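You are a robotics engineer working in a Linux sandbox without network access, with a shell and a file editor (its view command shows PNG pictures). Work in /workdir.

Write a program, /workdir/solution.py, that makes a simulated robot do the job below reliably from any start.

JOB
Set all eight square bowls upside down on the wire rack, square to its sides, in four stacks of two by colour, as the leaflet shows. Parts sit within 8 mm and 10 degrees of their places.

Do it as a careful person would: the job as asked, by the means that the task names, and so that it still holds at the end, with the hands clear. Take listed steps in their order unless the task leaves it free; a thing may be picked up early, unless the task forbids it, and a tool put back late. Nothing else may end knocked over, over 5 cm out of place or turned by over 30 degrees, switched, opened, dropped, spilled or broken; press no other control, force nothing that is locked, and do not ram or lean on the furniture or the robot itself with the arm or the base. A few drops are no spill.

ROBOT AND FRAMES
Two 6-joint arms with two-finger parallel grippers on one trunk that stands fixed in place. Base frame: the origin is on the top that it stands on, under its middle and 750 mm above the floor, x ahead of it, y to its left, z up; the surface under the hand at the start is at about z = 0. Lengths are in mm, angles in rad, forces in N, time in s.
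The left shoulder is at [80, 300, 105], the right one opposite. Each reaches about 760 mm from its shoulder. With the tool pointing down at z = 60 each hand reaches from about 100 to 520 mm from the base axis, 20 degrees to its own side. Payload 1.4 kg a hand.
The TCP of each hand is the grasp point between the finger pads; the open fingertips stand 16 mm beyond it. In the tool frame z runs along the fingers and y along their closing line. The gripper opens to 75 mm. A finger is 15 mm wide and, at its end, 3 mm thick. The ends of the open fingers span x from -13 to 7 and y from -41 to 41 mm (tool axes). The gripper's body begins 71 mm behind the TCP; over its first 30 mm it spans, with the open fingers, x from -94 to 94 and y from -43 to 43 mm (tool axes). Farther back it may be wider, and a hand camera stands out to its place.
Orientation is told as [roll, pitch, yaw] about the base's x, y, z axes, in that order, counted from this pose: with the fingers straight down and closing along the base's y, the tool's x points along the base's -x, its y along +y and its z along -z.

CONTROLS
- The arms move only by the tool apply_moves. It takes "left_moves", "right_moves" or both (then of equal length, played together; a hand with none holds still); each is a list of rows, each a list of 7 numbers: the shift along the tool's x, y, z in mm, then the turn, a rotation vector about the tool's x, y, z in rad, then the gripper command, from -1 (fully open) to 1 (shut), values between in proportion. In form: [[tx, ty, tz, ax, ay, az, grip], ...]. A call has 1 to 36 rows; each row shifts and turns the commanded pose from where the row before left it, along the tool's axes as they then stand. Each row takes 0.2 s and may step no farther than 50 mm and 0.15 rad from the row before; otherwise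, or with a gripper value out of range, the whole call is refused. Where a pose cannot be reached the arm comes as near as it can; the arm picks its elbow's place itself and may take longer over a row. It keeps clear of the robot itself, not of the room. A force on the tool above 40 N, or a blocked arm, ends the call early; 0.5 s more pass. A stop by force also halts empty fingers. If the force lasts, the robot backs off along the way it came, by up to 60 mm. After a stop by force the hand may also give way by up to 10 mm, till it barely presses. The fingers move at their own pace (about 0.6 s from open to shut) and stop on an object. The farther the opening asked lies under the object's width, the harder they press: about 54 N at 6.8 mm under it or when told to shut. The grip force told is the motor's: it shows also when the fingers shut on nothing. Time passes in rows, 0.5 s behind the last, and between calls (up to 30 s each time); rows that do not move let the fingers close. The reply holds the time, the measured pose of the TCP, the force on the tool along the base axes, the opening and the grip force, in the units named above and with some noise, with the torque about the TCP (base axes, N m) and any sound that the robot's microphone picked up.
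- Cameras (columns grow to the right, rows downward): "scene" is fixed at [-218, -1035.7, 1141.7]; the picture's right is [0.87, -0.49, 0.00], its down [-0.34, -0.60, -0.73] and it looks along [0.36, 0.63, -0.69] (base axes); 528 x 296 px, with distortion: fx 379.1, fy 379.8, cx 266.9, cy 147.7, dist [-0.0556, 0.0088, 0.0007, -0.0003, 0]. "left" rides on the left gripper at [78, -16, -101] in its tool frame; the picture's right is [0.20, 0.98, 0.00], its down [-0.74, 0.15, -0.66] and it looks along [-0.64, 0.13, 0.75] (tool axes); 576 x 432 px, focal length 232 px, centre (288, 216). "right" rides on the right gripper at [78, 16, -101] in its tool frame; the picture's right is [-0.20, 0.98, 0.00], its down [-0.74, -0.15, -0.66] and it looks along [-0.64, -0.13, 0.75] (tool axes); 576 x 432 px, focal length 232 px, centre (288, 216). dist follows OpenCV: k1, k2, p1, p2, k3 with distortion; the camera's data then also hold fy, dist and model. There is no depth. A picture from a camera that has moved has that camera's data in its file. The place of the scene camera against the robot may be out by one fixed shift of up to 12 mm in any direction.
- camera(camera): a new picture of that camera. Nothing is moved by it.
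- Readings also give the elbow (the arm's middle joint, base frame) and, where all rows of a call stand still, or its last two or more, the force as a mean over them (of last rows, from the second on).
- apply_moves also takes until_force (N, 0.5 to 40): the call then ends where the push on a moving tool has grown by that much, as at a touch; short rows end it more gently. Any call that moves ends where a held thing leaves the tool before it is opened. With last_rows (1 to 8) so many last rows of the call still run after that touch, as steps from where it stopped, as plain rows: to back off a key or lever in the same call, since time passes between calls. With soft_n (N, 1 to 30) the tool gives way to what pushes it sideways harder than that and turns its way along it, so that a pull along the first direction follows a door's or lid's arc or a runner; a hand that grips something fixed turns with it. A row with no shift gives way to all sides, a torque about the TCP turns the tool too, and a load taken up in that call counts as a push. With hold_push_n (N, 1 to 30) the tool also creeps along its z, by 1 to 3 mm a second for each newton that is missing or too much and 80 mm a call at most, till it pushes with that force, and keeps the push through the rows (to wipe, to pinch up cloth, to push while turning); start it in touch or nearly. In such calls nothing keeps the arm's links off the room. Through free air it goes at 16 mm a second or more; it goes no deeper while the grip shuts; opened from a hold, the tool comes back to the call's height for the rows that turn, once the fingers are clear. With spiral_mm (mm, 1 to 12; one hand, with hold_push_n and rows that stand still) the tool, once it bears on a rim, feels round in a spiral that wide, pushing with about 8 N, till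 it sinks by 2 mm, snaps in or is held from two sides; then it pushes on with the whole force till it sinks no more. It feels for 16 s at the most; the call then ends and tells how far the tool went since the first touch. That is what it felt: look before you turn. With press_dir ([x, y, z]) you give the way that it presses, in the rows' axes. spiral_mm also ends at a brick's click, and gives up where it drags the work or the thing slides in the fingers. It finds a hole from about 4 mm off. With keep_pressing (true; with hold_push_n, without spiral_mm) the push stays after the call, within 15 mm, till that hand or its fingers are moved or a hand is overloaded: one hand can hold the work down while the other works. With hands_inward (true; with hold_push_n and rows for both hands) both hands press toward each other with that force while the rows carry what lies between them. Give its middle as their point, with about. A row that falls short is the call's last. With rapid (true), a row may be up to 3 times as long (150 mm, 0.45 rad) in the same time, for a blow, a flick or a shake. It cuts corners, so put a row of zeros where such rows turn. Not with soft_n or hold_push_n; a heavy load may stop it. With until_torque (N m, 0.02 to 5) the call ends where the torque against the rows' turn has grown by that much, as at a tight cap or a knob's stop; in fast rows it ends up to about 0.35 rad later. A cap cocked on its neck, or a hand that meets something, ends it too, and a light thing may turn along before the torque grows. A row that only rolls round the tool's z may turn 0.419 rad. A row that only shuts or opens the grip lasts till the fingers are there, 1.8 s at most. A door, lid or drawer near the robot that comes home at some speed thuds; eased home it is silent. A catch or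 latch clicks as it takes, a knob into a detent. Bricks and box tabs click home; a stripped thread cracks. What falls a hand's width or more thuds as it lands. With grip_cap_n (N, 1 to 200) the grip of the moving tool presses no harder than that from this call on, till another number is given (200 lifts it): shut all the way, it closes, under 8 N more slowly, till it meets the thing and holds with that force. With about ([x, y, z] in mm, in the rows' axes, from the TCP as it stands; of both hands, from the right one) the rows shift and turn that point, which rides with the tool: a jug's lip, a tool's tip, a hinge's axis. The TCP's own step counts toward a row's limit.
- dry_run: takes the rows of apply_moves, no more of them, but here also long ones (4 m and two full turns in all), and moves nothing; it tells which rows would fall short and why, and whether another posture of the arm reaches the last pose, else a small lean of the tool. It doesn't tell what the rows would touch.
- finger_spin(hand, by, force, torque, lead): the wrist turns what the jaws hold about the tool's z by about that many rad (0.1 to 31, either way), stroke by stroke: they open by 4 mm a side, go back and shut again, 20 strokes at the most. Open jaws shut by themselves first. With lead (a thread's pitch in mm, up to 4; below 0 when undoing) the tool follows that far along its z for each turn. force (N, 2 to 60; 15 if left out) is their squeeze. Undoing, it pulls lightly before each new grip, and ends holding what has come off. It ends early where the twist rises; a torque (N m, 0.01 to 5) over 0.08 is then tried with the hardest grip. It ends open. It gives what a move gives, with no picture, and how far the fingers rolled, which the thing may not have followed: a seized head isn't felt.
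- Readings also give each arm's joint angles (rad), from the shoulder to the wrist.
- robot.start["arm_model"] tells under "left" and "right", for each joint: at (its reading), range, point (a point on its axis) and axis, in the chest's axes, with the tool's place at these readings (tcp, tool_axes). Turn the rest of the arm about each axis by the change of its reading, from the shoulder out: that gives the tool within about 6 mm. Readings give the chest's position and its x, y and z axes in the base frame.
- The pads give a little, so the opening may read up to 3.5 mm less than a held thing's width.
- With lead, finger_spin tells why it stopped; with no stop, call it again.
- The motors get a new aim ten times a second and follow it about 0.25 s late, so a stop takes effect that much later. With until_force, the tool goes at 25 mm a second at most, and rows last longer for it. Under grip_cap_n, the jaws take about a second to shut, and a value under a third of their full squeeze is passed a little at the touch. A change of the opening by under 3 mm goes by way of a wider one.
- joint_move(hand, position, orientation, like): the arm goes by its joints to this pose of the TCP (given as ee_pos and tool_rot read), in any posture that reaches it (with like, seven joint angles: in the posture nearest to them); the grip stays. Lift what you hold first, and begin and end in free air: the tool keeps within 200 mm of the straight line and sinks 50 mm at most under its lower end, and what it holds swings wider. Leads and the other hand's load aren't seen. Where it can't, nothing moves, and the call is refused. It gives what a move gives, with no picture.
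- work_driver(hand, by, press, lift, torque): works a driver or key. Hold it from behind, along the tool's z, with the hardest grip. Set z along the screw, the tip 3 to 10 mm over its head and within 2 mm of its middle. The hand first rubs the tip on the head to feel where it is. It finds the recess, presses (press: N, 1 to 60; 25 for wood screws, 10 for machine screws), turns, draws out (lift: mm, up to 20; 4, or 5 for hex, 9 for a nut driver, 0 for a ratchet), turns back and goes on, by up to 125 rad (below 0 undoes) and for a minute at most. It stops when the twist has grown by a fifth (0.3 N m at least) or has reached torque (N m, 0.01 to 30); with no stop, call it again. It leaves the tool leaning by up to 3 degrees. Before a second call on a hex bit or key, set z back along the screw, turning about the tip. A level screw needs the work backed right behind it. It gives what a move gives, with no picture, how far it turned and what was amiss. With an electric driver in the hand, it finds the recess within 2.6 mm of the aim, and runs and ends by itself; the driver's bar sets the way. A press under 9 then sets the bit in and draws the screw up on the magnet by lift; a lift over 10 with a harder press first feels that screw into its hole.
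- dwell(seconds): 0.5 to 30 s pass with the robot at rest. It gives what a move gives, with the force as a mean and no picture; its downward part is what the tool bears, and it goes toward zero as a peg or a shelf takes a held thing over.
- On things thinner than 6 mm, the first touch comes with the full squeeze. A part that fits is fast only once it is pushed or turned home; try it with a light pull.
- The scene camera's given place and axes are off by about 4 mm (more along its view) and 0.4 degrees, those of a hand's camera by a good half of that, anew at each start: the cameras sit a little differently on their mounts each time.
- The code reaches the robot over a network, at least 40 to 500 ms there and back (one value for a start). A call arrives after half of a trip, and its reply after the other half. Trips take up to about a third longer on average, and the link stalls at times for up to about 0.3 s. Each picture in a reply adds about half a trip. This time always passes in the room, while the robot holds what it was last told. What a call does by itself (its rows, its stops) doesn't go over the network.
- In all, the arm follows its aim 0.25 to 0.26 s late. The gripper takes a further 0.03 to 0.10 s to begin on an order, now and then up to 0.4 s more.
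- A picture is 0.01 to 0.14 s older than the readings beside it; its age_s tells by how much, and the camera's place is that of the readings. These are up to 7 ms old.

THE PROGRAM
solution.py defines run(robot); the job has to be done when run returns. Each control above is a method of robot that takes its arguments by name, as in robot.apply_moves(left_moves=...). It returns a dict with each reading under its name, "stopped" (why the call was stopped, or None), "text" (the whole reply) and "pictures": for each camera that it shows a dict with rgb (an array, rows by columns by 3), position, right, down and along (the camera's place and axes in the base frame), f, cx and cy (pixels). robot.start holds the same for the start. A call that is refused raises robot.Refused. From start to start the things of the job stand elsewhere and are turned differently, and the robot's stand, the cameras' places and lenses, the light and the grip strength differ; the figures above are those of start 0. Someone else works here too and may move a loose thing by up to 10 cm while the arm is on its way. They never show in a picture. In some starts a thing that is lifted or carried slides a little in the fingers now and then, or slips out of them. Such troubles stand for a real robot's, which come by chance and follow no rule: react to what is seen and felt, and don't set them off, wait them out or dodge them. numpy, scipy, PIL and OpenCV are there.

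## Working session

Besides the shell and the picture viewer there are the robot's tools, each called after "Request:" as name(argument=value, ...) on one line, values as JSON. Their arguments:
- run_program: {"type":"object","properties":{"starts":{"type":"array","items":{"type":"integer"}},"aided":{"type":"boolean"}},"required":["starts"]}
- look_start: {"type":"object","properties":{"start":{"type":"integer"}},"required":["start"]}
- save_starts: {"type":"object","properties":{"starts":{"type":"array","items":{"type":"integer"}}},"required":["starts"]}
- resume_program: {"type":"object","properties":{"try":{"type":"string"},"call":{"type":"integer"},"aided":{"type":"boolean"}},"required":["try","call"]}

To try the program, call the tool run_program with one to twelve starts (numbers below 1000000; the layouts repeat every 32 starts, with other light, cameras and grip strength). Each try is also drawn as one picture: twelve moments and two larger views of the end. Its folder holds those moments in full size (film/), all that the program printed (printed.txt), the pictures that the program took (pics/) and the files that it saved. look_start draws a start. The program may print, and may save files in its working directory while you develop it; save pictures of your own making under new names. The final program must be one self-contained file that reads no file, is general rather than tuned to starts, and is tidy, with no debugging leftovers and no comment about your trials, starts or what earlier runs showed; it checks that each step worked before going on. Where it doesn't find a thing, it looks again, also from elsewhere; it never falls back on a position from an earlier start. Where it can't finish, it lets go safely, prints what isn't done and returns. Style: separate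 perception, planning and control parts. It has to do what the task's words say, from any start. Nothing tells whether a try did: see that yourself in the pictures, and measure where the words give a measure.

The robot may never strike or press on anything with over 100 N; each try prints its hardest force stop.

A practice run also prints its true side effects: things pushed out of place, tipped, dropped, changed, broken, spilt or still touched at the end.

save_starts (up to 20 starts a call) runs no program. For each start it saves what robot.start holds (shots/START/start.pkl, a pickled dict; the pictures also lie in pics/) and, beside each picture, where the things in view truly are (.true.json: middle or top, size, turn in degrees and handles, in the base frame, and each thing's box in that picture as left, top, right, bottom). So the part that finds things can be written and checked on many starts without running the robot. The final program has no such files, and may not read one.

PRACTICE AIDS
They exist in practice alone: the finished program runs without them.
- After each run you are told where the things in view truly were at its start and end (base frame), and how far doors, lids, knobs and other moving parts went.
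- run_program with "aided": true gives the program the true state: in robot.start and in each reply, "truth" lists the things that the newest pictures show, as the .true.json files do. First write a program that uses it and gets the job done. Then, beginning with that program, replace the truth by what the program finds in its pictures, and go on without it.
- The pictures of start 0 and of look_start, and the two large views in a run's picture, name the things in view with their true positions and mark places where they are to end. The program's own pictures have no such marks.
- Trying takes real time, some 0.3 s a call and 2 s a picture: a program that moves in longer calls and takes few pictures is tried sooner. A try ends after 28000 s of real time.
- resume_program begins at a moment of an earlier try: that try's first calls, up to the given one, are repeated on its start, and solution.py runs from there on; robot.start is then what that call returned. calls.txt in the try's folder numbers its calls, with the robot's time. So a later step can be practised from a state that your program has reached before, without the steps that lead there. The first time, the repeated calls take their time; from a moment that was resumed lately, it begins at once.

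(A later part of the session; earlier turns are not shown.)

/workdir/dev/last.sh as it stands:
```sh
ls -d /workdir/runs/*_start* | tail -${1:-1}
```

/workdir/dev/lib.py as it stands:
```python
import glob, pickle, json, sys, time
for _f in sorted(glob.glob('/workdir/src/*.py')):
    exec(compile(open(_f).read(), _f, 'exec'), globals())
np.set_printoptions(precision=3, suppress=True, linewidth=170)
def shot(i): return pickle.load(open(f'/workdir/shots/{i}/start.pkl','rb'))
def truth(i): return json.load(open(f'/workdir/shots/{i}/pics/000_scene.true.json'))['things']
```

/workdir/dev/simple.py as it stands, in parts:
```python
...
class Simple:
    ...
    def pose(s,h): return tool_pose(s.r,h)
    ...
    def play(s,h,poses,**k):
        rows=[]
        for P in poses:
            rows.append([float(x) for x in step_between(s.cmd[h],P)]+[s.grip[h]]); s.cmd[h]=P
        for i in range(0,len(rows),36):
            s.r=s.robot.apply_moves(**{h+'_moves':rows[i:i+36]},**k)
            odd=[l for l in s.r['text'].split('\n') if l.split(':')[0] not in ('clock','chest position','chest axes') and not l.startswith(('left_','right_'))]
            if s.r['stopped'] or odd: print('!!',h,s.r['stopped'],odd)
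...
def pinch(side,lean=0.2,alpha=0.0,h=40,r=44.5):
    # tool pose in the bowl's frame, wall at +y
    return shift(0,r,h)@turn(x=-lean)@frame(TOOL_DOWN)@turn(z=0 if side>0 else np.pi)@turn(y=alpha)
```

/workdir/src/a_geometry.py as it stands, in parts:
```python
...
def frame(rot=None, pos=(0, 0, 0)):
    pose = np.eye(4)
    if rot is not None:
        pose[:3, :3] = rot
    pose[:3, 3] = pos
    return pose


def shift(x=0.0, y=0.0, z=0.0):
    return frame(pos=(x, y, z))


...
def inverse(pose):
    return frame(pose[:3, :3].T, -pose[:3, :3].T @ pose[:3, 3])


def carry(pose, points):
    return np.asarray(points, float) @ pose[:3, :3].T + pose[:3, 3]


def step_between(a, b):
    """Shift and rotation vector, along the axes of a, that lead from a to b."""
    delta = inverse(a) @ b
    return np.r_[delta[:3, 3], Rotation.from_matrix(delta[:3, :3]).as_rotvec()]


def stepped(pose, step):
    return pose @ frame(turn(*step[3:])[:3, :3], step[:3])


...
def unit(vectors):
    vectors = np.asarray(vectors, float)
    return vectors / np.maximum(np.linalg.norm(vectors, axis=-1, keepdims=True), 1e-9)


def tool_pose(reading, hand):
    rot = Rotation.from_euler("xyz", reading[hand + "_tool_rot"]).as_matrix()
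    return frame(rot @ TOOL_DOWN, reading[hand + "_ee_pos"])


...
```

Request:
run_program(starts=[0], aided=true)

```text
start 0: the program ran to its end; ended at 42 s after 36 calls; force stops 0; side effects: blue bowl is still touched; picture: runs/009_start0/film.png
truly, at the start (base frame, mm): square bowl middle [244.0, 202.0, 22.0], turned -108.0 degrees; square bowl middle [445.0, -471.0, 22.0], turned 103.0 degrees; square bowl middle [205.0, 362.0, 22.0], turned -33.0 degrees; square bowl middle [437.0, -304.0, 22.0], turned -163.0 degrees; square bowl middle [383.0, 194.0, 22.0], turned -87.0 degrees; square bowl middle [298.0, -298.0, 22.0], turned -50.0 degrees; square bowl middle [447.0, 382.0, 22.0], turned -51.0 degrees; square bowl middle [305.0, -456.0, 22.0], turned -166.0 degrees; bowl leaflet middle [618.0, -416.0, 133.0], turned -90.0 degrees; wire rack middle [383.0, -38.0, 86.0], turned -90.0 degrees
truly, at the end (base frame, mm): square bowl middle [244.0, 202.0, 22.0], turned -108.0 degrees; square bowl middle [445.0, -471.0, 22.0], turned 103.0 degrees; square bowl middle [205.0, 362.0, 22.0], turned -33.0 degrees; square bowl middle [437.0, -304.0, 22.0], turned -163.0 degrees; square bowl middle [383.0, 194.0, 22.0], turned -87.0 degrees; square bowl middle [298.0, -298.0, 22.0], turned -50.0 degrees; square bowl middle [351.0, 13.0, 309.0], turned 7.0 degrees; square bowl middle [305.0, -456.0, 22.0], turned -166.0 degrees; wire rack middle [383.0, -38.0, 86.0], turned -90.0 degrees
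[-0.003  0.322  1.569  1.095  0.126  0.897]
!! left None ["left joints allow a turn about the tool's z of: [2.094, -2.094]"]
!! left None ["left joints allow a turn about the tool's z of: [1.047, -3.142]"]
!! left None ["left joints allow a turn about the tool's z of: [1.047, -3.142]"]
!! left None ["left joints allow a turn about the tool's z of: [1.047, -3.142]"]
!! left None ["left joints allow a turn about the tool's z of: [1.047, -3.142]"]
!! left None ["left joints allow a turn about the tool's z of: [1.047, -3.142]"]
!! left None ["left joints allow a turn about the tool's z of: [1.047, -3.142]"]
2.9 54.1 [0.5, -1.5, 3.9] (np.float64(4.0081228676811245), np.float64(1.2194651243789516))
!! left None ["left joints allow a turn about the tool's z of: [1.047, -3.142]"]
2.8 [{'name': 'square bowl', 'centre': [441.0, 379.0, 70.0], 'size': [94.0, 94.0, 44.0], 'yaw': -51.0, 'tilt': 8, 'foot_top_z': [40.0, 99.0]}]
!! right None ["right joints allow a turn about the tool's z of: [2.094, -2.094]"]
!! right None ["right joints allow a turn about the tool's z of: [2.269, -1.92]"]
!! left None ["left joints allow a turn about the tool's z of: [2.094, -2.094]"]
!! left None ["left joints allow a turn about the tool's z of: [1.92, -1.92]"]
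!! left None ["left joints allow a turn about the tool's z of: [1.222, -2.793]"]
!! left None ["left joints allow a turn about the tool's z of: [0.349, -3.491]"]
!! left None ["left joints allow a turn about the tool's z of: [1.222, -2.793]"]
!! left None ["left joints allow a turn about the tool's z of: [1.92, -1.92]"]
!! left None ["left joints allow a turn about the tool's z of: [1.92, -1.92]"]
!! left None ["left joints allow a turn about the tool's z of: [2.793, -1.222]"]
!! left None ["left joints allow a turn about the tool's z of: [3.491, -0.349]"]
!! left None ["left joints allow a turn about the tool's z of: [2.793, -1.222]"]
3.1 [{'name': 'square bowl', 'centre': [351.0, 13.0, 309.0], 'size': [94.0, 94.0, 44.0], 'yaw': 7.0, 'tilt': 101, 'foot_top_z': [240.0, 378.0]}]
```

```bash
cd /workdir; D=$(sh dev/last.sh); python3 - <<EOF
import cv2,glob,numpy as np,pickle
L=pickle.load(open('$D/log.pkl','rb'))
ims=[cv2.resize(l['pic']['rgb'][::-1,::-1,::-1],(400,300),interpolation=cv2.INTER_AREA) if l['cam']=='left' else cv2.resize(l['pic']['rgb'][::-1,::-1,::-1][232:432,150:417],(400,300)) for l in L if l['tag']!='at']
while len(ims)%4: ims.append(ims[0]*0)
cv2.imwrite('/tmp/a.png',np.vstack([np.hstack(ims[i:i+4]) for i in range(0,len(ims),4)]))
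EOF
```

```text
(no output)
```

View /tmp/a.png

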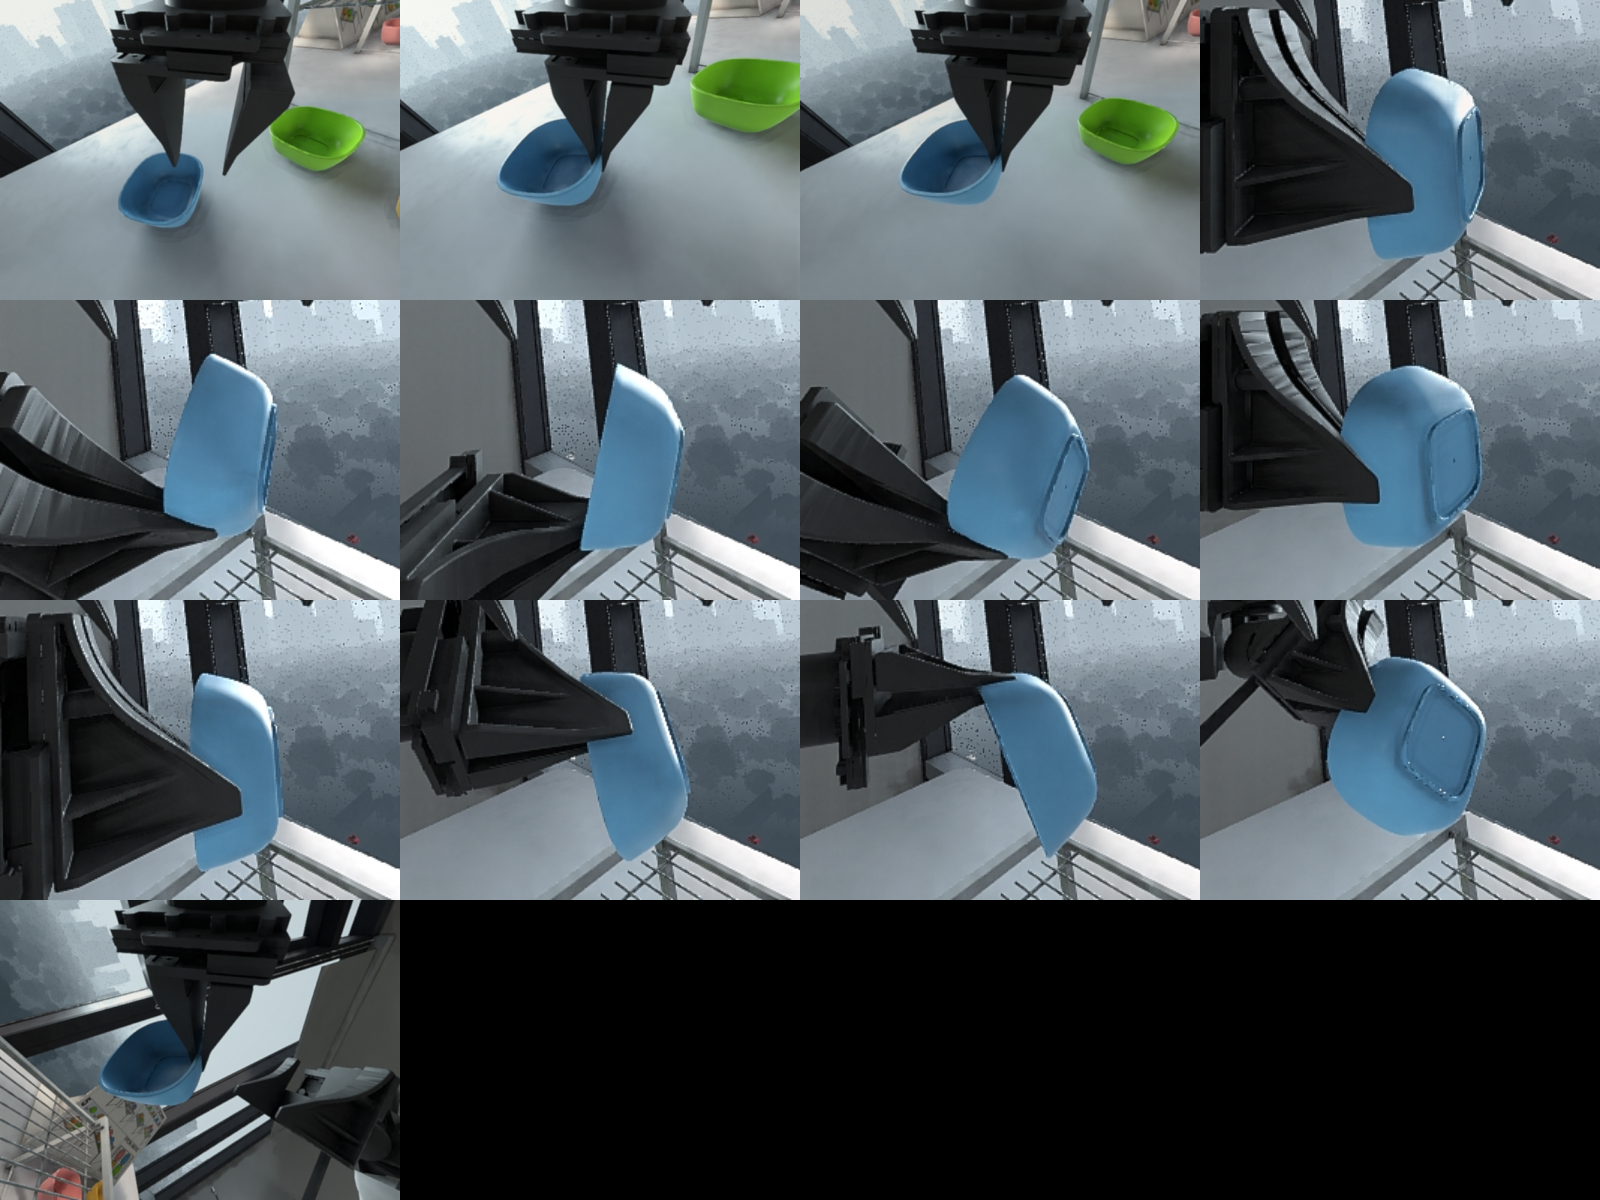

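```bash
cd /workdir; sed -i "s/and not l.startswith(('left_','right_'))/and not l.startswith(('left_','right_')) and 'allow a turn' not in l/" dev/simple.py; cat > /tmp/t.py <<'EOF'
import sys; sys.path.insert(0,'/workdir/dev')
from lib import *
names=['yellow']*2+['pink']*2+['green']*2+['blue']*2
cols={'yellow':(0,200,255),'pink':(120,100,255),'green':(0,200,0),'blue':(255,120,0)}
img=np.full((800,1600,3),255,np.uint8)
def chroma(x):
    x=x.astype(float); s=x.max(-1)+8
    return np.stack([(x[...,0]-0.5*(x[...,1]+x[...,2]))/s,0.866*(x[...,1]-x[...,2])/s],-1)
rng=np.random.default_rng(0)
W=[]
for i in range(32):
    s=shot(i)
    for cam in ('left','right'):
        t=json.load(open(f'shots/{i}/pics/000_{cam}.true.json'))['things']; rgb=cv2.GaussianBlur(s['pictures'][cam]['rgb'],(0,0),0.8); c=chroma(rgb)
        free=np.ones(rgb.shape[:2],bool)
        for x in t:
            if 'box' in x and 'rack' not in x['name']: l,u,r,d=x['box']; free[max(u-3,0):d+3,max(l-3,0):r+3]=0
        top=free.copy(); top[200:]=0; w=np.median(rgb[top],0); W.append(chroma(w))
        c2=chroma(rgb*(w.mean()/w))
        ys,xs=np.nonzero(free); k=rng.choice(len(ys),300)
        for o,cc in ((0,c),(800,c2)):
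            for p in cc[ys[k],xs[k]]: cv2.circle(img,(int(o+400+400*p[0]),int(400-400*p[1])),0,(0,0,0))
        for n,x in zip(names,t):
            if 'box' in x and 'square' in x['name']:
                l,u,r,d=x['box']
                if r-l<60 or d-u<60: continue
                ys=rng.integers(u+(d-u)//4,d-(d-u)//4,60); xs=rng.integers(l+(r-l)//4,r-(r-l)//4,60)
                for o,cc in ((0,c),(800,c2)):
                    for p in cc[ys,xs]: cv2.circle(img,(int(o+400+400*p[0]),int(400-400*p[1])),0,cols[n])
for o in (0,800):
    for r in (0.2,0.4,0.6,0.8): cv2.circle(img,(o+400,400),int(r*400),(200,200,200))
cv2.imwrite('/tmp/a.png',img[:650]); print(np.min(W,0),np.max(W,0))
EOF
python3 /tmp/t.py
```

```text
[-0.25  -0.133] [0.079 0.049]
```

View /tmp/a.png

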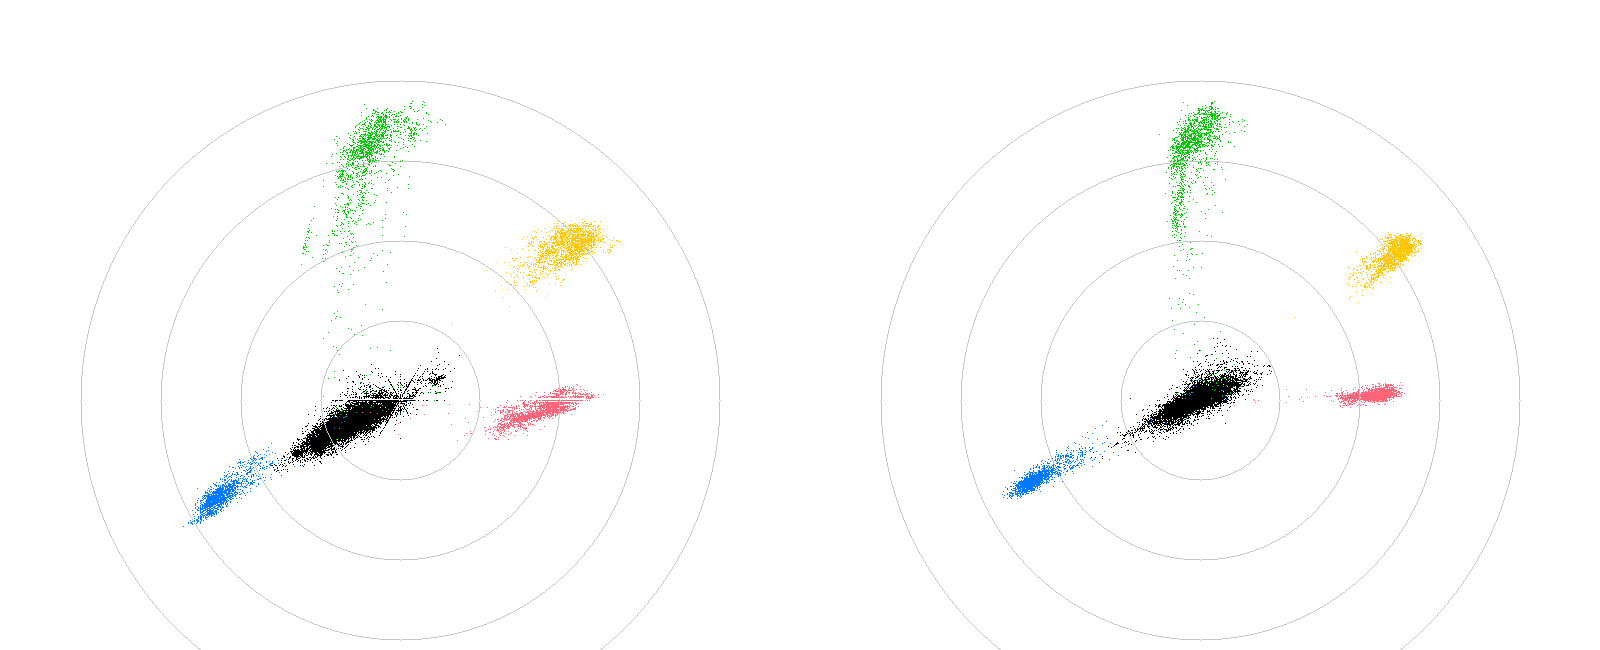

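```bash
cd /workdir; cat > src/c1_view.py <<'EOF'
# ----------------------------------------------------------------------------
# Perception
# ----------------------------------------------------------------------------

def chroma(rgb):
    """Colour as a point of the plane, grey at the origin, apart from brightness."""
    red, green, blue = rgb[..., 0], rgb[..., 1], rgb[..., 2]
    top = np.maximum(np.maximum(red, green), blue) + 8
    return np.stack([(red - 0.5 * (green + blue)) / top, 0.866 * (green - blue) / top], -1)


def sample(image, pixels):
    """Bilinear samples of an image at pixels of any shape."""
    flat = np.asarray(pixels, np.float32).reshape(-1, 2)
    grid = np.resize(flat, (len(flat) // 512 + 1, 512, 2))
    values = cv2.remap(image, grid, None, cv2.INTER_LINEAR, borderMode=cv2.BORDER_REPLICATE)
    return values.reshape((-1,) + image.shape[2:])[:len(flat)].reshape(np.shape(pixels)[:-1] + image.shape[2:])


class View:
    """A picture, freed of distortion, with the pose that was told for its camera."""

    def __init__(self, picture, white=None):
        self.focal = np.array([picture["f"], picture.get("fy", picture["f"])])
        self.middle = np.array([picture["cx"], picture["cy"]]) - 0.5
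        self.rgb = np.asarray(picture["rgb"], np.float32)
        if np.any(picture.get("dist", 0)):
            lens = np.array([[self.focal[0], 0, self.middle[0]], [0, self.focal[1], self.middle[1]], [0, 0, 1]])
            self.rgb = cv2.undistort(self.rgb, lens, np.array(picture["dist"], float))
        axes = np.array([picture["right"], picture["down"], picture["along"]]).T
        self.pose = frame(Rotation.from_matrix(axes).as_matrix(), picture["position"])
        self.size = np.array(self.rgb.shape[1::-1])
        self.hidden = np.zeros(self.rgb.shape[:2], np.uint8)
        self.white = self.find_white() if white is None else white
        self.soft = cv2.GaussianBlur(self.rgb, (0, 0), 0.7)
        self.grey = self.soft.mean(axis=2)
        self.chroma = chroma(self.soft * (self.white.mean() / self.white).astype(np.float32))
        self._likeness = {}

    def find_white(self):
        """The colour of the bright, nearly grey things, chiefly the table."""
        pixels = self.rgb[::4, ::4].reshape(-1, 3)
        pixels = pixels[np.linalg.norm(chroma(pixels), axis=1) < 0.3]
        level = pixels.mean(axis=1)
        bright = pixels[(level >= np.percentile(level, 45)) & (level <= np.percentile(level, 92))]
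        return np.maximum(np.median(bright, axis=0), 1.0)

    def likeness(self, colour):
        """About 1 where the picture has that bowl colour and 0 where it is grey."""
        if colour not in self._likeness:
            aim = np.array(COLOURS[colour], np.float32)
            aim /= aim @ aim
            along, across = self.chroma @ aim, np.abs(self.chroma @ np.array([-aim[1], aim[0]]))
            self._likeness[colour] = np.clip(along - 2.0 * np.maximum(across - 0.15, 0), -0.2, 0.9).astype(np.float32)
        return self._likeness[colour]

    def project(self, points):
        """Pixels of points that are given in the camera's frame."""
        return points[..., :2] / np.maximum(points[..., 2:], 1.0) * self.focal + self.middle

    def rays(self, pixels):
        flat = (np.asarray(pixels, float) - self.middle) / self.focal
        return np.concatenate([flat, np.ones_like(flat[..., :1])], -1)

    def shows(self, pixels, border=3):
        """Which pixels lie in the picture and behind no known thing."""
        inside = ((pixels >= border) & (pixels <= self.size - 1 - border)).all(axis=-1)
        cells = np.clip(np.round(pixels), 0, self.size - 1).astype(int)
        return inside & (self.hidden[cells[..., 1], cells[..., 0]] == 0)

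    def covered(self, bodies, grow=0):
        """Mask of convex bodies, each a set of points in the camera's frame."""
        mask = np.zeros_like(self.hidden)
        for points in bodies:
            points = points[points[:, 2] > 8]
            if len(points) >= 3:
                pixels = np.clip(self.project(points), -4000, 4000)
                cv2.fillConvexPoly(mask, cv2.convexHull(np.round(pixels * 8).astype(np.int32)), 1, shift=3)
        if grow:
            mask = cv2.dilate(mask, cv2.getStructuringElement(cv2.MORPH_ELLIPSE, (2 * grow + 1, 2 * grow + 1)))
        return mask

    def normal_slopes(self, pose, points, normals):
        """How many pixels points move along their normals for a step of the body's pose."""
        seen = carry(pose, points)
        scaled = normals * self.focal / seen[:, 2:]
        pull = np.c_[scaled, -(scaled * seen[:, :2]).sum(axis=1) / seen[:, 2]] @ pose[:3, :3]
        return np.c_[pull, np.cross(points, pull)]


def spread(mm, degrees):
    """Information matrix of a pose that is known to about so many mm and degrees."""
    sigmas = np.r_[np.broadcast_to(mm, 3), np.radians(np.broadcast_to(degrees, 3))]
    return np.diag(1.0 / sigmas ** 2)


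def robust_step(slopes, gaps, weights, scale, pull, information):
    """Gauss-Newton step that closes the gaps, ignores stray ones and heeds a prior."""
    step = np.zeros(len(pull))
    for _ in range(4):
        trust = weights / (1 + ((gaps - slopes @ step) / scale) ** 2) ** 2
        normal = slopes.T @ (slopes * trust[:, None]) + information
        step = np.linalg.solve(normal, slopes.T @ (trust * gaps) + information @ pull)
    return step, normal


def refine_edges(view, pixels, normals):
    """Offsets along the normals to where the colour is halfway between its two sides."""
    offsets = np.arange(-3, 3.01, 0.5)
    colours = sample(view.rgb, pixels[:, None] + offsets[:, None] * normals[:, None])
    inner, outer = colours[:, :2].mean(axis=1), colours[:, -2:].mean(axis=1)
    change = inner - outer
    share = ((colours - outer[:, None]) * change[:, None]).sum(-1) / ((change ** 2).sum(-1)[:, None] + 1)
    return 0.5 * (np.clip(share, 0, 1).sum(axis=1) - len(offsets) / 2)


def find_steps(view, image, pixels, normals, reach):
    """The strongest fall of an image along each normal: its offset and its height."""
    offsets = np.arange(-reach - 4, reach + 4.01, 1.0)
    spots = pixels[:, None] + offsets[:, None] * normals[:, None]
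    values = sample(image, spots)
    sums = values[:, :-2] + values[:, 1:-1] + values[:, 2:]
    falls = (sums[:, 1:-5] - sums[:, 5:-1]) / 3
    clear = view.shows(spots)
    falls *= clear[:, 1:-7] & clear[:, 4:-4] & clear[:, 7:-1]
    offsets = offsets[4:-4]
    best = np.argmax(falls * (1 - 0.4 * (offsets / reach) ** 2), axis=1)
    return offsets[best], falls[np.arange(len(best)), best]
EOF
cat > src/b_world.py <<'EOF'
COLOURS = {"pink": (0.42, 0.01), "yellow": (0.49, 0.38), "green": (-0.02, 0.68), "blue": (-0.42, -0.2)}
BOWL_HEIGHT = 44.0
BOWL_PROFILE = np.array([(2, 27, 4), (3.5, 31, 3.5), (6, 34, 3.3), (9, 36.5, 3.1), (13, 39, 3), (18, 41, 3), (25, 43, 3), (34, 45, 3), (44, 47, 3)], float)
BOWL_FOOT = np.array([(0, 25, 4.5), (2, 25, 4.5)], float)


def rings(profile, count=64):
    """Points round the bowl, from its middle, for rows of height, half width and squareness."""
    angles = np.arange(count) * 2 * np.pi / count
    height, half, power = profile.T[..., None]
    radius = half / (np.abs(np.cos(angles)) ** power + np.abs(np.sin(angles)) ** power) ** (1 / power)
    points = np.stack([radius * np.cos(angles), radius * np.sin(angles), height + 0 * angles - BOWL_HEIGHT / 2], -1)
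    return points.reshape(-1, 3)
EOF
cat > /tmp/t.py <<'EOF'
import sys; sys.path.insert(0,'/workdir/dev')
from simple import *
from scipy.optimize import least_squares
L=[l for l in pickle.load(open('runs/009_start0/log.pkl','rb')) if l['tag']=='show']
def contour(view,pose,pts,n=120):
    px=view.project(carry(pose,pts)); idx=cv2.convexHull(px.astype('f4'),returnPoints=False)[:,0]; idx=np.r_[idx,idx[0]]
    d=np.r_[0,np.cumsum(np.linalg.norm(np.diff(px[idx],axis=0),axis=1))]; t=(np.arange(n)+.5)*d[-1]/n
    k=np.searchsorted(d,t)-1; a=((t-d[k])/(d[k+1]-d[k]))[:,None]
    e=unit(px[idx[k+1]]-px[idx[k]]); nr=np.c_[e[:,1],-e[:,0]]
    return idx[k],idx[k+1],a,nr
views=[View(l['pic']) for l in L]
inh=inverse(pinch(-1))@shift(z=22)
X=[inverse(v.pose)@tool_pose(l['r'],'left')@inh for v,l in zip(views,L)]
prof=BOWL_PROFILE.copy()
def allpts(p): return np.vstack([rings(p),rings(BOWL_FOOT)])
for it,reach in enumerate([25,20,12,8,5,4,3,3,3,3,3,3,3,3,3,3]):
    pts=allpts(prof); data=[]
    for v,x in zip(views,X):
        i,j,a,nr=contour(v,x,pts,200); p3=pts[i]*(1-a)+pts[j]*a; px=v.project(carry(x,p3))
        off,hgt=find_steps(v,v.likeness('blue'),px,nr,reach); e=px+off[:,None]*nr
        for _ in range(2): e=e+refine_edges(v,e,nr)[:,None]*nr
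        out=sample(v.grey,e+4*nr)
        data.append((i,j,a,nr,e,(hgt>0.2)))
    free=it>=5; m=len(prof)
    def build(z):
        p=prof.copy()
        if free: p[:-1,1]+=z[:m-1]; p[:,2]+=z[m-1:2*m-1]
        return p
    def res(z):
        p=build(z); q=allpts(p); r=[]
        for n,(v,x,(i,j,a,nr,e,ok)) in enumerate(zip(views,X,data)):
            s=z[2*m+6*n:2*m+6*n+6]
            r+=[(((v.project(carry(stepped(x,s),q[i]*(1-a)+q[j]*a))-e)*nr).sum(1))[ok],s/[10,10,10,.1,.1,.1]]
        return np.concatenate(r+[z[:2*m]*1.0,np.diff(p[:,2],2)*5])
    o=least_squares(res,np.zeros(2*m+6*len(X)),loss='cauchy',f_scale=max(0.4,reach/6-0.1),max_nfev=8)
    prof=build(o.x); X=[stepped(x,o.x[2*m+6*n:2*m+6*n+6]) for n,x in enumerate(X)]
print(prof, np.median(np.abs(o.fun)))
pickle.dump(X,open('/tmp/X.pkl','wb'))
ims=[]
for v,x,d,l in zip(views,X,data,L):
    print(step_between(inverse(v.pose)@tool_pose(l['r'],'left')@inh,x)*[1,1,1,57,57,57])
    c=v.project(x[:3,3]).astype(int); S=3; x0,y0=c-75
    im=cv2.warpAffine(v.rgb[...,::-1].astype('u1'),np.float32([[S,0,-x0*S],[0,S,-y0*S]]),(150*S,150*S),flags=cv2.INTER_CUBIC)
    i,j,a,nr,e,ok=d; q=allpts(prof)
    for p in v.project(carry(x,np.vstack([(q[i]*(1-a)+q[j]*a)[::2],rings(BOWL_FOOT[:1])]))): cv2.circle(im,tuple(np.round((p-[x0,y0])*S).astype(int)),1,(0,0,255),-1)
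    ims.append(im)
cv2.imwrite('/tmp/a.png',np.vstack([np.hstack(ims[1:5]),np.hstack(ims[5:9])]))
EOF
python3 /tmp/t.py
```

```text
[[ 2.    27.     3.854]
 [ 3.5   29.459  3.777]
 [ 6.    32.318  3.693]
 [ 9.    35.291  3.591]
 [13.    38.669  3.467]
 [18.    41.081  3.323]
 [25.    43.311  3.112]
 [34.    46.075  2.914]
 [44.    47.     2.757]] 0.5050551260238815
[  7.735  -1.161   6.09  -32.591  45.455   9.747]
[ -1.927   5.513  -0.415 -18.619  39.146   1.159]
[ -2.054   2.191   0.744 -46.666 -10.282   8.772]
[ -2.597   7.253  -3.576 -42.012  16.211 -11.985]
[  3.198  -9.3     3.13  -22.751  37.586 -10.034]
[  3.073   1.953   7.074 -44.849  34.881 -33.268]
[ 7.744 -9.369 -0.729 -0.409 -2.592 21.185]
[ -0.842 -12.726   1.459   6.255   1.5    12.123]
[ 3.776 -2.664  2.754 20.175 12.245  4.987]
```

View /tmp/a.png

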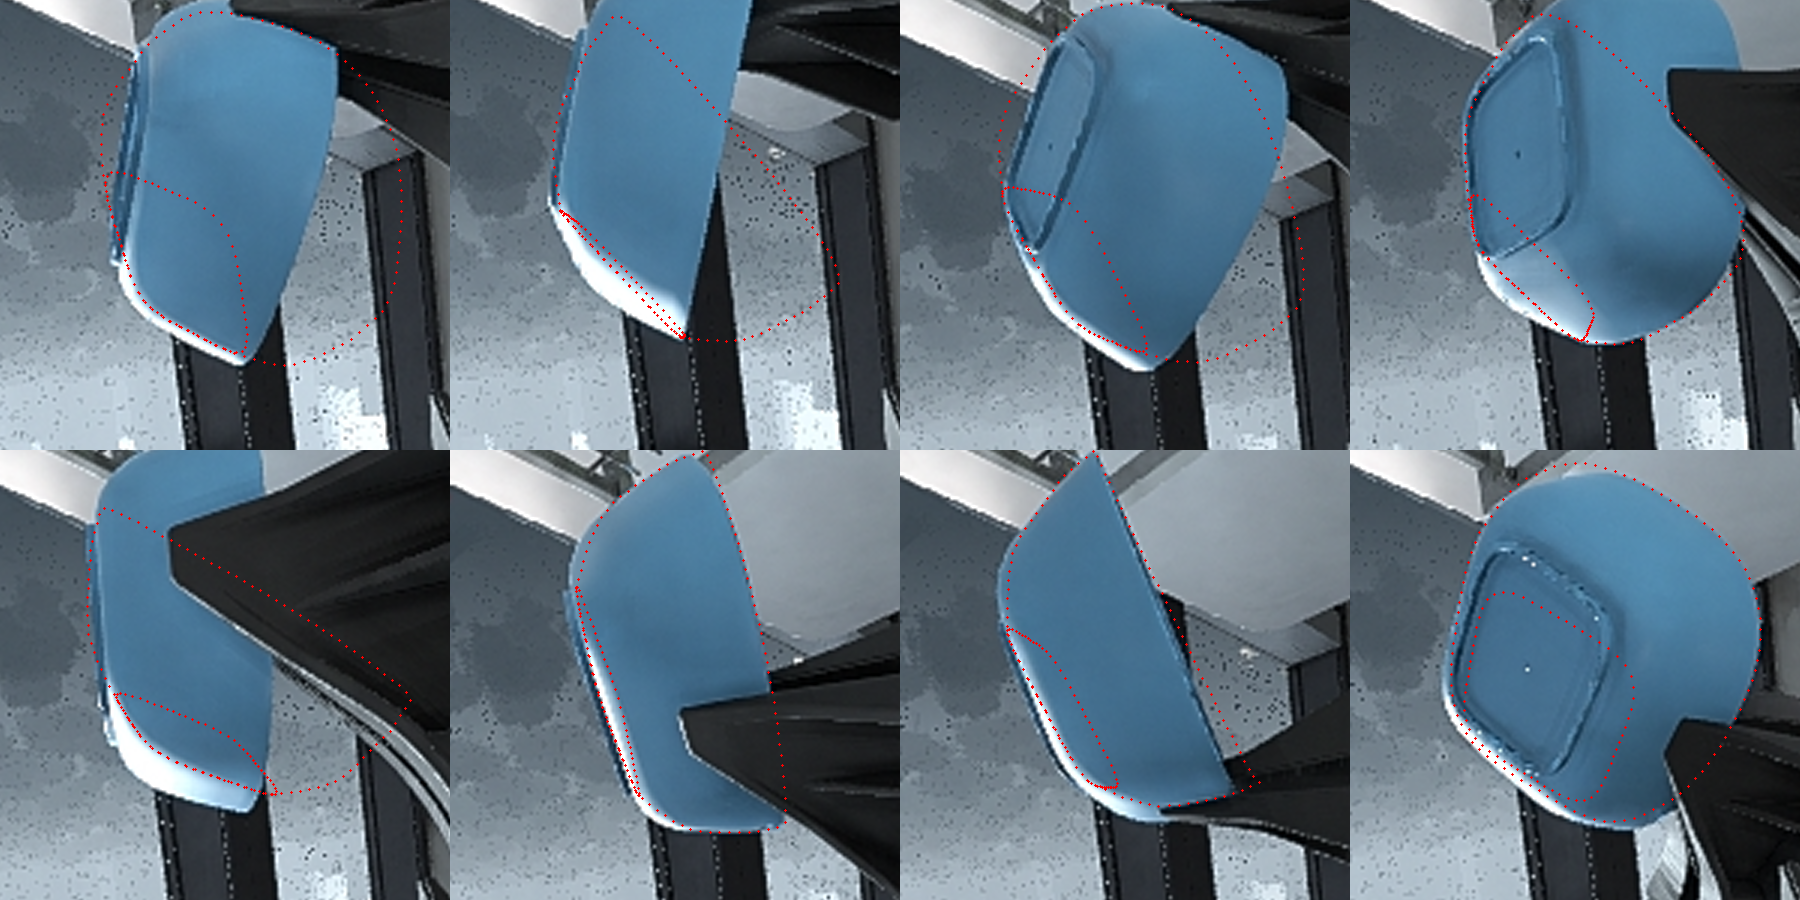

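```bash
cd /workdir; cat > /tmp/t.py <<'EOF'
import sys; sys.path.insert(0,'/workdir/dev')
from simple import *
from scipy.optimize import least_squares
L=[l for l in pickle.load(open('runs/009_start0/log.pkl','rb')) if l['tag']=='show']
def contour(view,pose,pts,n=120):
    px=view.project(carry(pose,pts)); idx=cv2.convexHull(px.astype('f4'),returnPoints=False)[:,0]; idx=np.r_[idx,idx[0]]
    d=np.r_[0,np.cumsum(np.linalg.norm(np.diff(px[idx],axis=0),axis=1))]; t=(np.arange(n)+.5)*d[-1]/n
    k=np.searchsorted(d,t)-1; a=((t-d[k])/(d[k+1]-d[k]))[:,None]
    e=unit(px[idx[k+1]]-px[idx[k]]); nr=np.c_[e[:,1],-e[:,0]]
    return idx[k],idx[k+1],a,nr
views=[View(l['pic']) for l in L]
inh=inverse(pinch(-1))@shift(z=22)
X0=[inverse(v.pose)@tool_pose(l['r'],'left')@inh for v,l in zip(views,L)]
masks=[]
for v in views:
    m=((v.likeness('blue')>0.42)&(v.grey>60)).astype('u1'); m=cv2.morphologyEx(m,cv2.MORPH_OPEN,np.ones((3,3)))
    n,lab,st,_=cv2.connectedComponentsWithStats(m); m=lab==1+np.argmax(st[1:,4])
    g=(cv2.dilate(m.astype('u1'),np.ones((13,13)))>0)&(v.grey>165); g[:110]=0
    masks.append(cv2.GaussianBlur(cv2.morphologyEx((m|g).astype('f4'),cv2.MORPH_CLOSE,np.ones((3,3))),(0,0),.7))
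X=[]
for v,x,m in zip(views,X0,masks):
    ys,xs=np.nonzero(m>.5); c=v.rays([xs.mean(),ys.mean()]); x=x.copy(); x[:3,3]=c*x[2,3]; X.append(x)
prof=BOWL_PROFILE.copy(); foot=BOWL_FOOT.copy()
def allpts(p): return np.vstack([rings(p),rings(foot)])
for it,reach in enumerate([15,12,8,8,5,4,3,3,3,3,3,3,3,3,3,3,3,3]):
    pts=allpts(prof); data=[]
    for v,x,mk in zip(views,X,masks):
        i,j,a,nr=contour(v,x,pts,200); p3=pts[i]*(1-a)+pts[j]*a; px=v.project(carry(x,p3))
        off,hgt=find_steps(v,mk,px,nr,reach); e=px+off[:,None]*nr
        for _ in range(2): e=e+refine_edges(v,e,nr)[:,None]*nr
        data.append((i,j,a,nr,e,(hgt>0.4)&(i<len(prof)*64)&(j<len(prof)*64)))
    free=it>=5; m=len(prof)
    def build(z):
        p=prof.copy()
        if free: p[:-1,1]+=z[:m-1]; p[:,2]+=z[m-1:2*m-1]
        return p
    def res(z):
        p=build(z); q=allpts(p); r=[]; S=[]
        for n,(v,x,(i,j,a,nr,e,ok)) in enumerate(zip(views,X,data)):
            s=z[2*m+6*n:2*m+6*n+6]; xx=stepped(x,s)
            r+=[(((v.project(carry(xx,q[i]*(1-a)+q[j]*a))-e)*nr).sum(1))[ok]]; S.append(step_between(X0[n],xx))
        sc=max(0.4,reach/4-0.3); r=np.concatenate(r); r=np.sign(r)*sc*np.sqrt(np.log1p((r/sc)**2))
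        S=np.array(S)/[8,8,8,.04,.04,.04]
        return np.concatenate([r,S.ravel(),z[:2*m]*1.0,np.diff(p[:,2],2)*5])
    o=least_squares(res,np.zeros(2*m+6*len(X)),max_nfev=6)
    prof=build(o.x); X=[stepped(x,o.x[2*m+6*n:2*m+6*n+6]) for n,x in enumerate(X)]
print(prof, np.median(np.abs(o.fun)))
pickle.dump(X,open('/tmp/X.pkl','wb'))
ims=[]
for v,x,d,x0 in zip(views,X,data,X0):
    print(step_between(x0,x)*[1,1,1,57,57,57])
    c=v.project(x[:3,3]).astype(int); S=3; x0,y0=c-75
    im=cv2.warpAffine(v.rgb[...,::-1].astype('u1'),np.float32([[S,0,-x0*S],[0,S,-y0*S]]),(150*S,150*S),flags=cv2.INTER_CUBIC)
    i,j,a,nr,e,ok=d; q=allpts(prof)
    for p in v.project(carry(x,np.vstack([(q[i]*(1-a)+q[j]*a)[::2],rings(BOWL_FOOT[:1])]))): cv2.circle(im,tuple(np.round((p-[x0,y0])*S).astype(int)),1,(0,0,255),-1)
    ims.append(im)
cv2.imwrite('/tmp/a.png',np.vstack([np.hstack(ims[1:5]),np.hstack(ims[5:9])]))
EOF
python3 /tmp/t.py
```

```text
[[ 2.    27.     4.882]
 [ 3.5   29.408  4.567]
 [ 6.    32.994  4.25 ]
 [ 9.    35.372  3.928]
 [13.    37.964  3.586]
 [18.    40.239  3.238]
 [25.    42.907  3.004]
 [34.    45.133  2.96 ]
 [44.    47.     2.959]] 0.22785518377650055
[13.727  5.32  -6.219  4.51  -4.168 -0.338]
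[14.544 10.869 -7.931  8.943 -2.246 -1.752]
[ -3.034  19.683 -10.088   8.837  -1.047   0.231]
[ 9.352 16.264 -8.421  8.445 -1.738  0.862]
[12.601  6.356 -5.747  4.541 -3.326  1.269]
[12.135  7.574 -7.097  4.491 -4.477 -0.365]
[11.955 -1.354 -3.526  2.967 -2.137  0.457]
[  0.483 -11.407  -3.14    2.405  -1.109  -0.206]
[ 7.132 -3.26  -3.281  2.352 -0.573  3.249]
```

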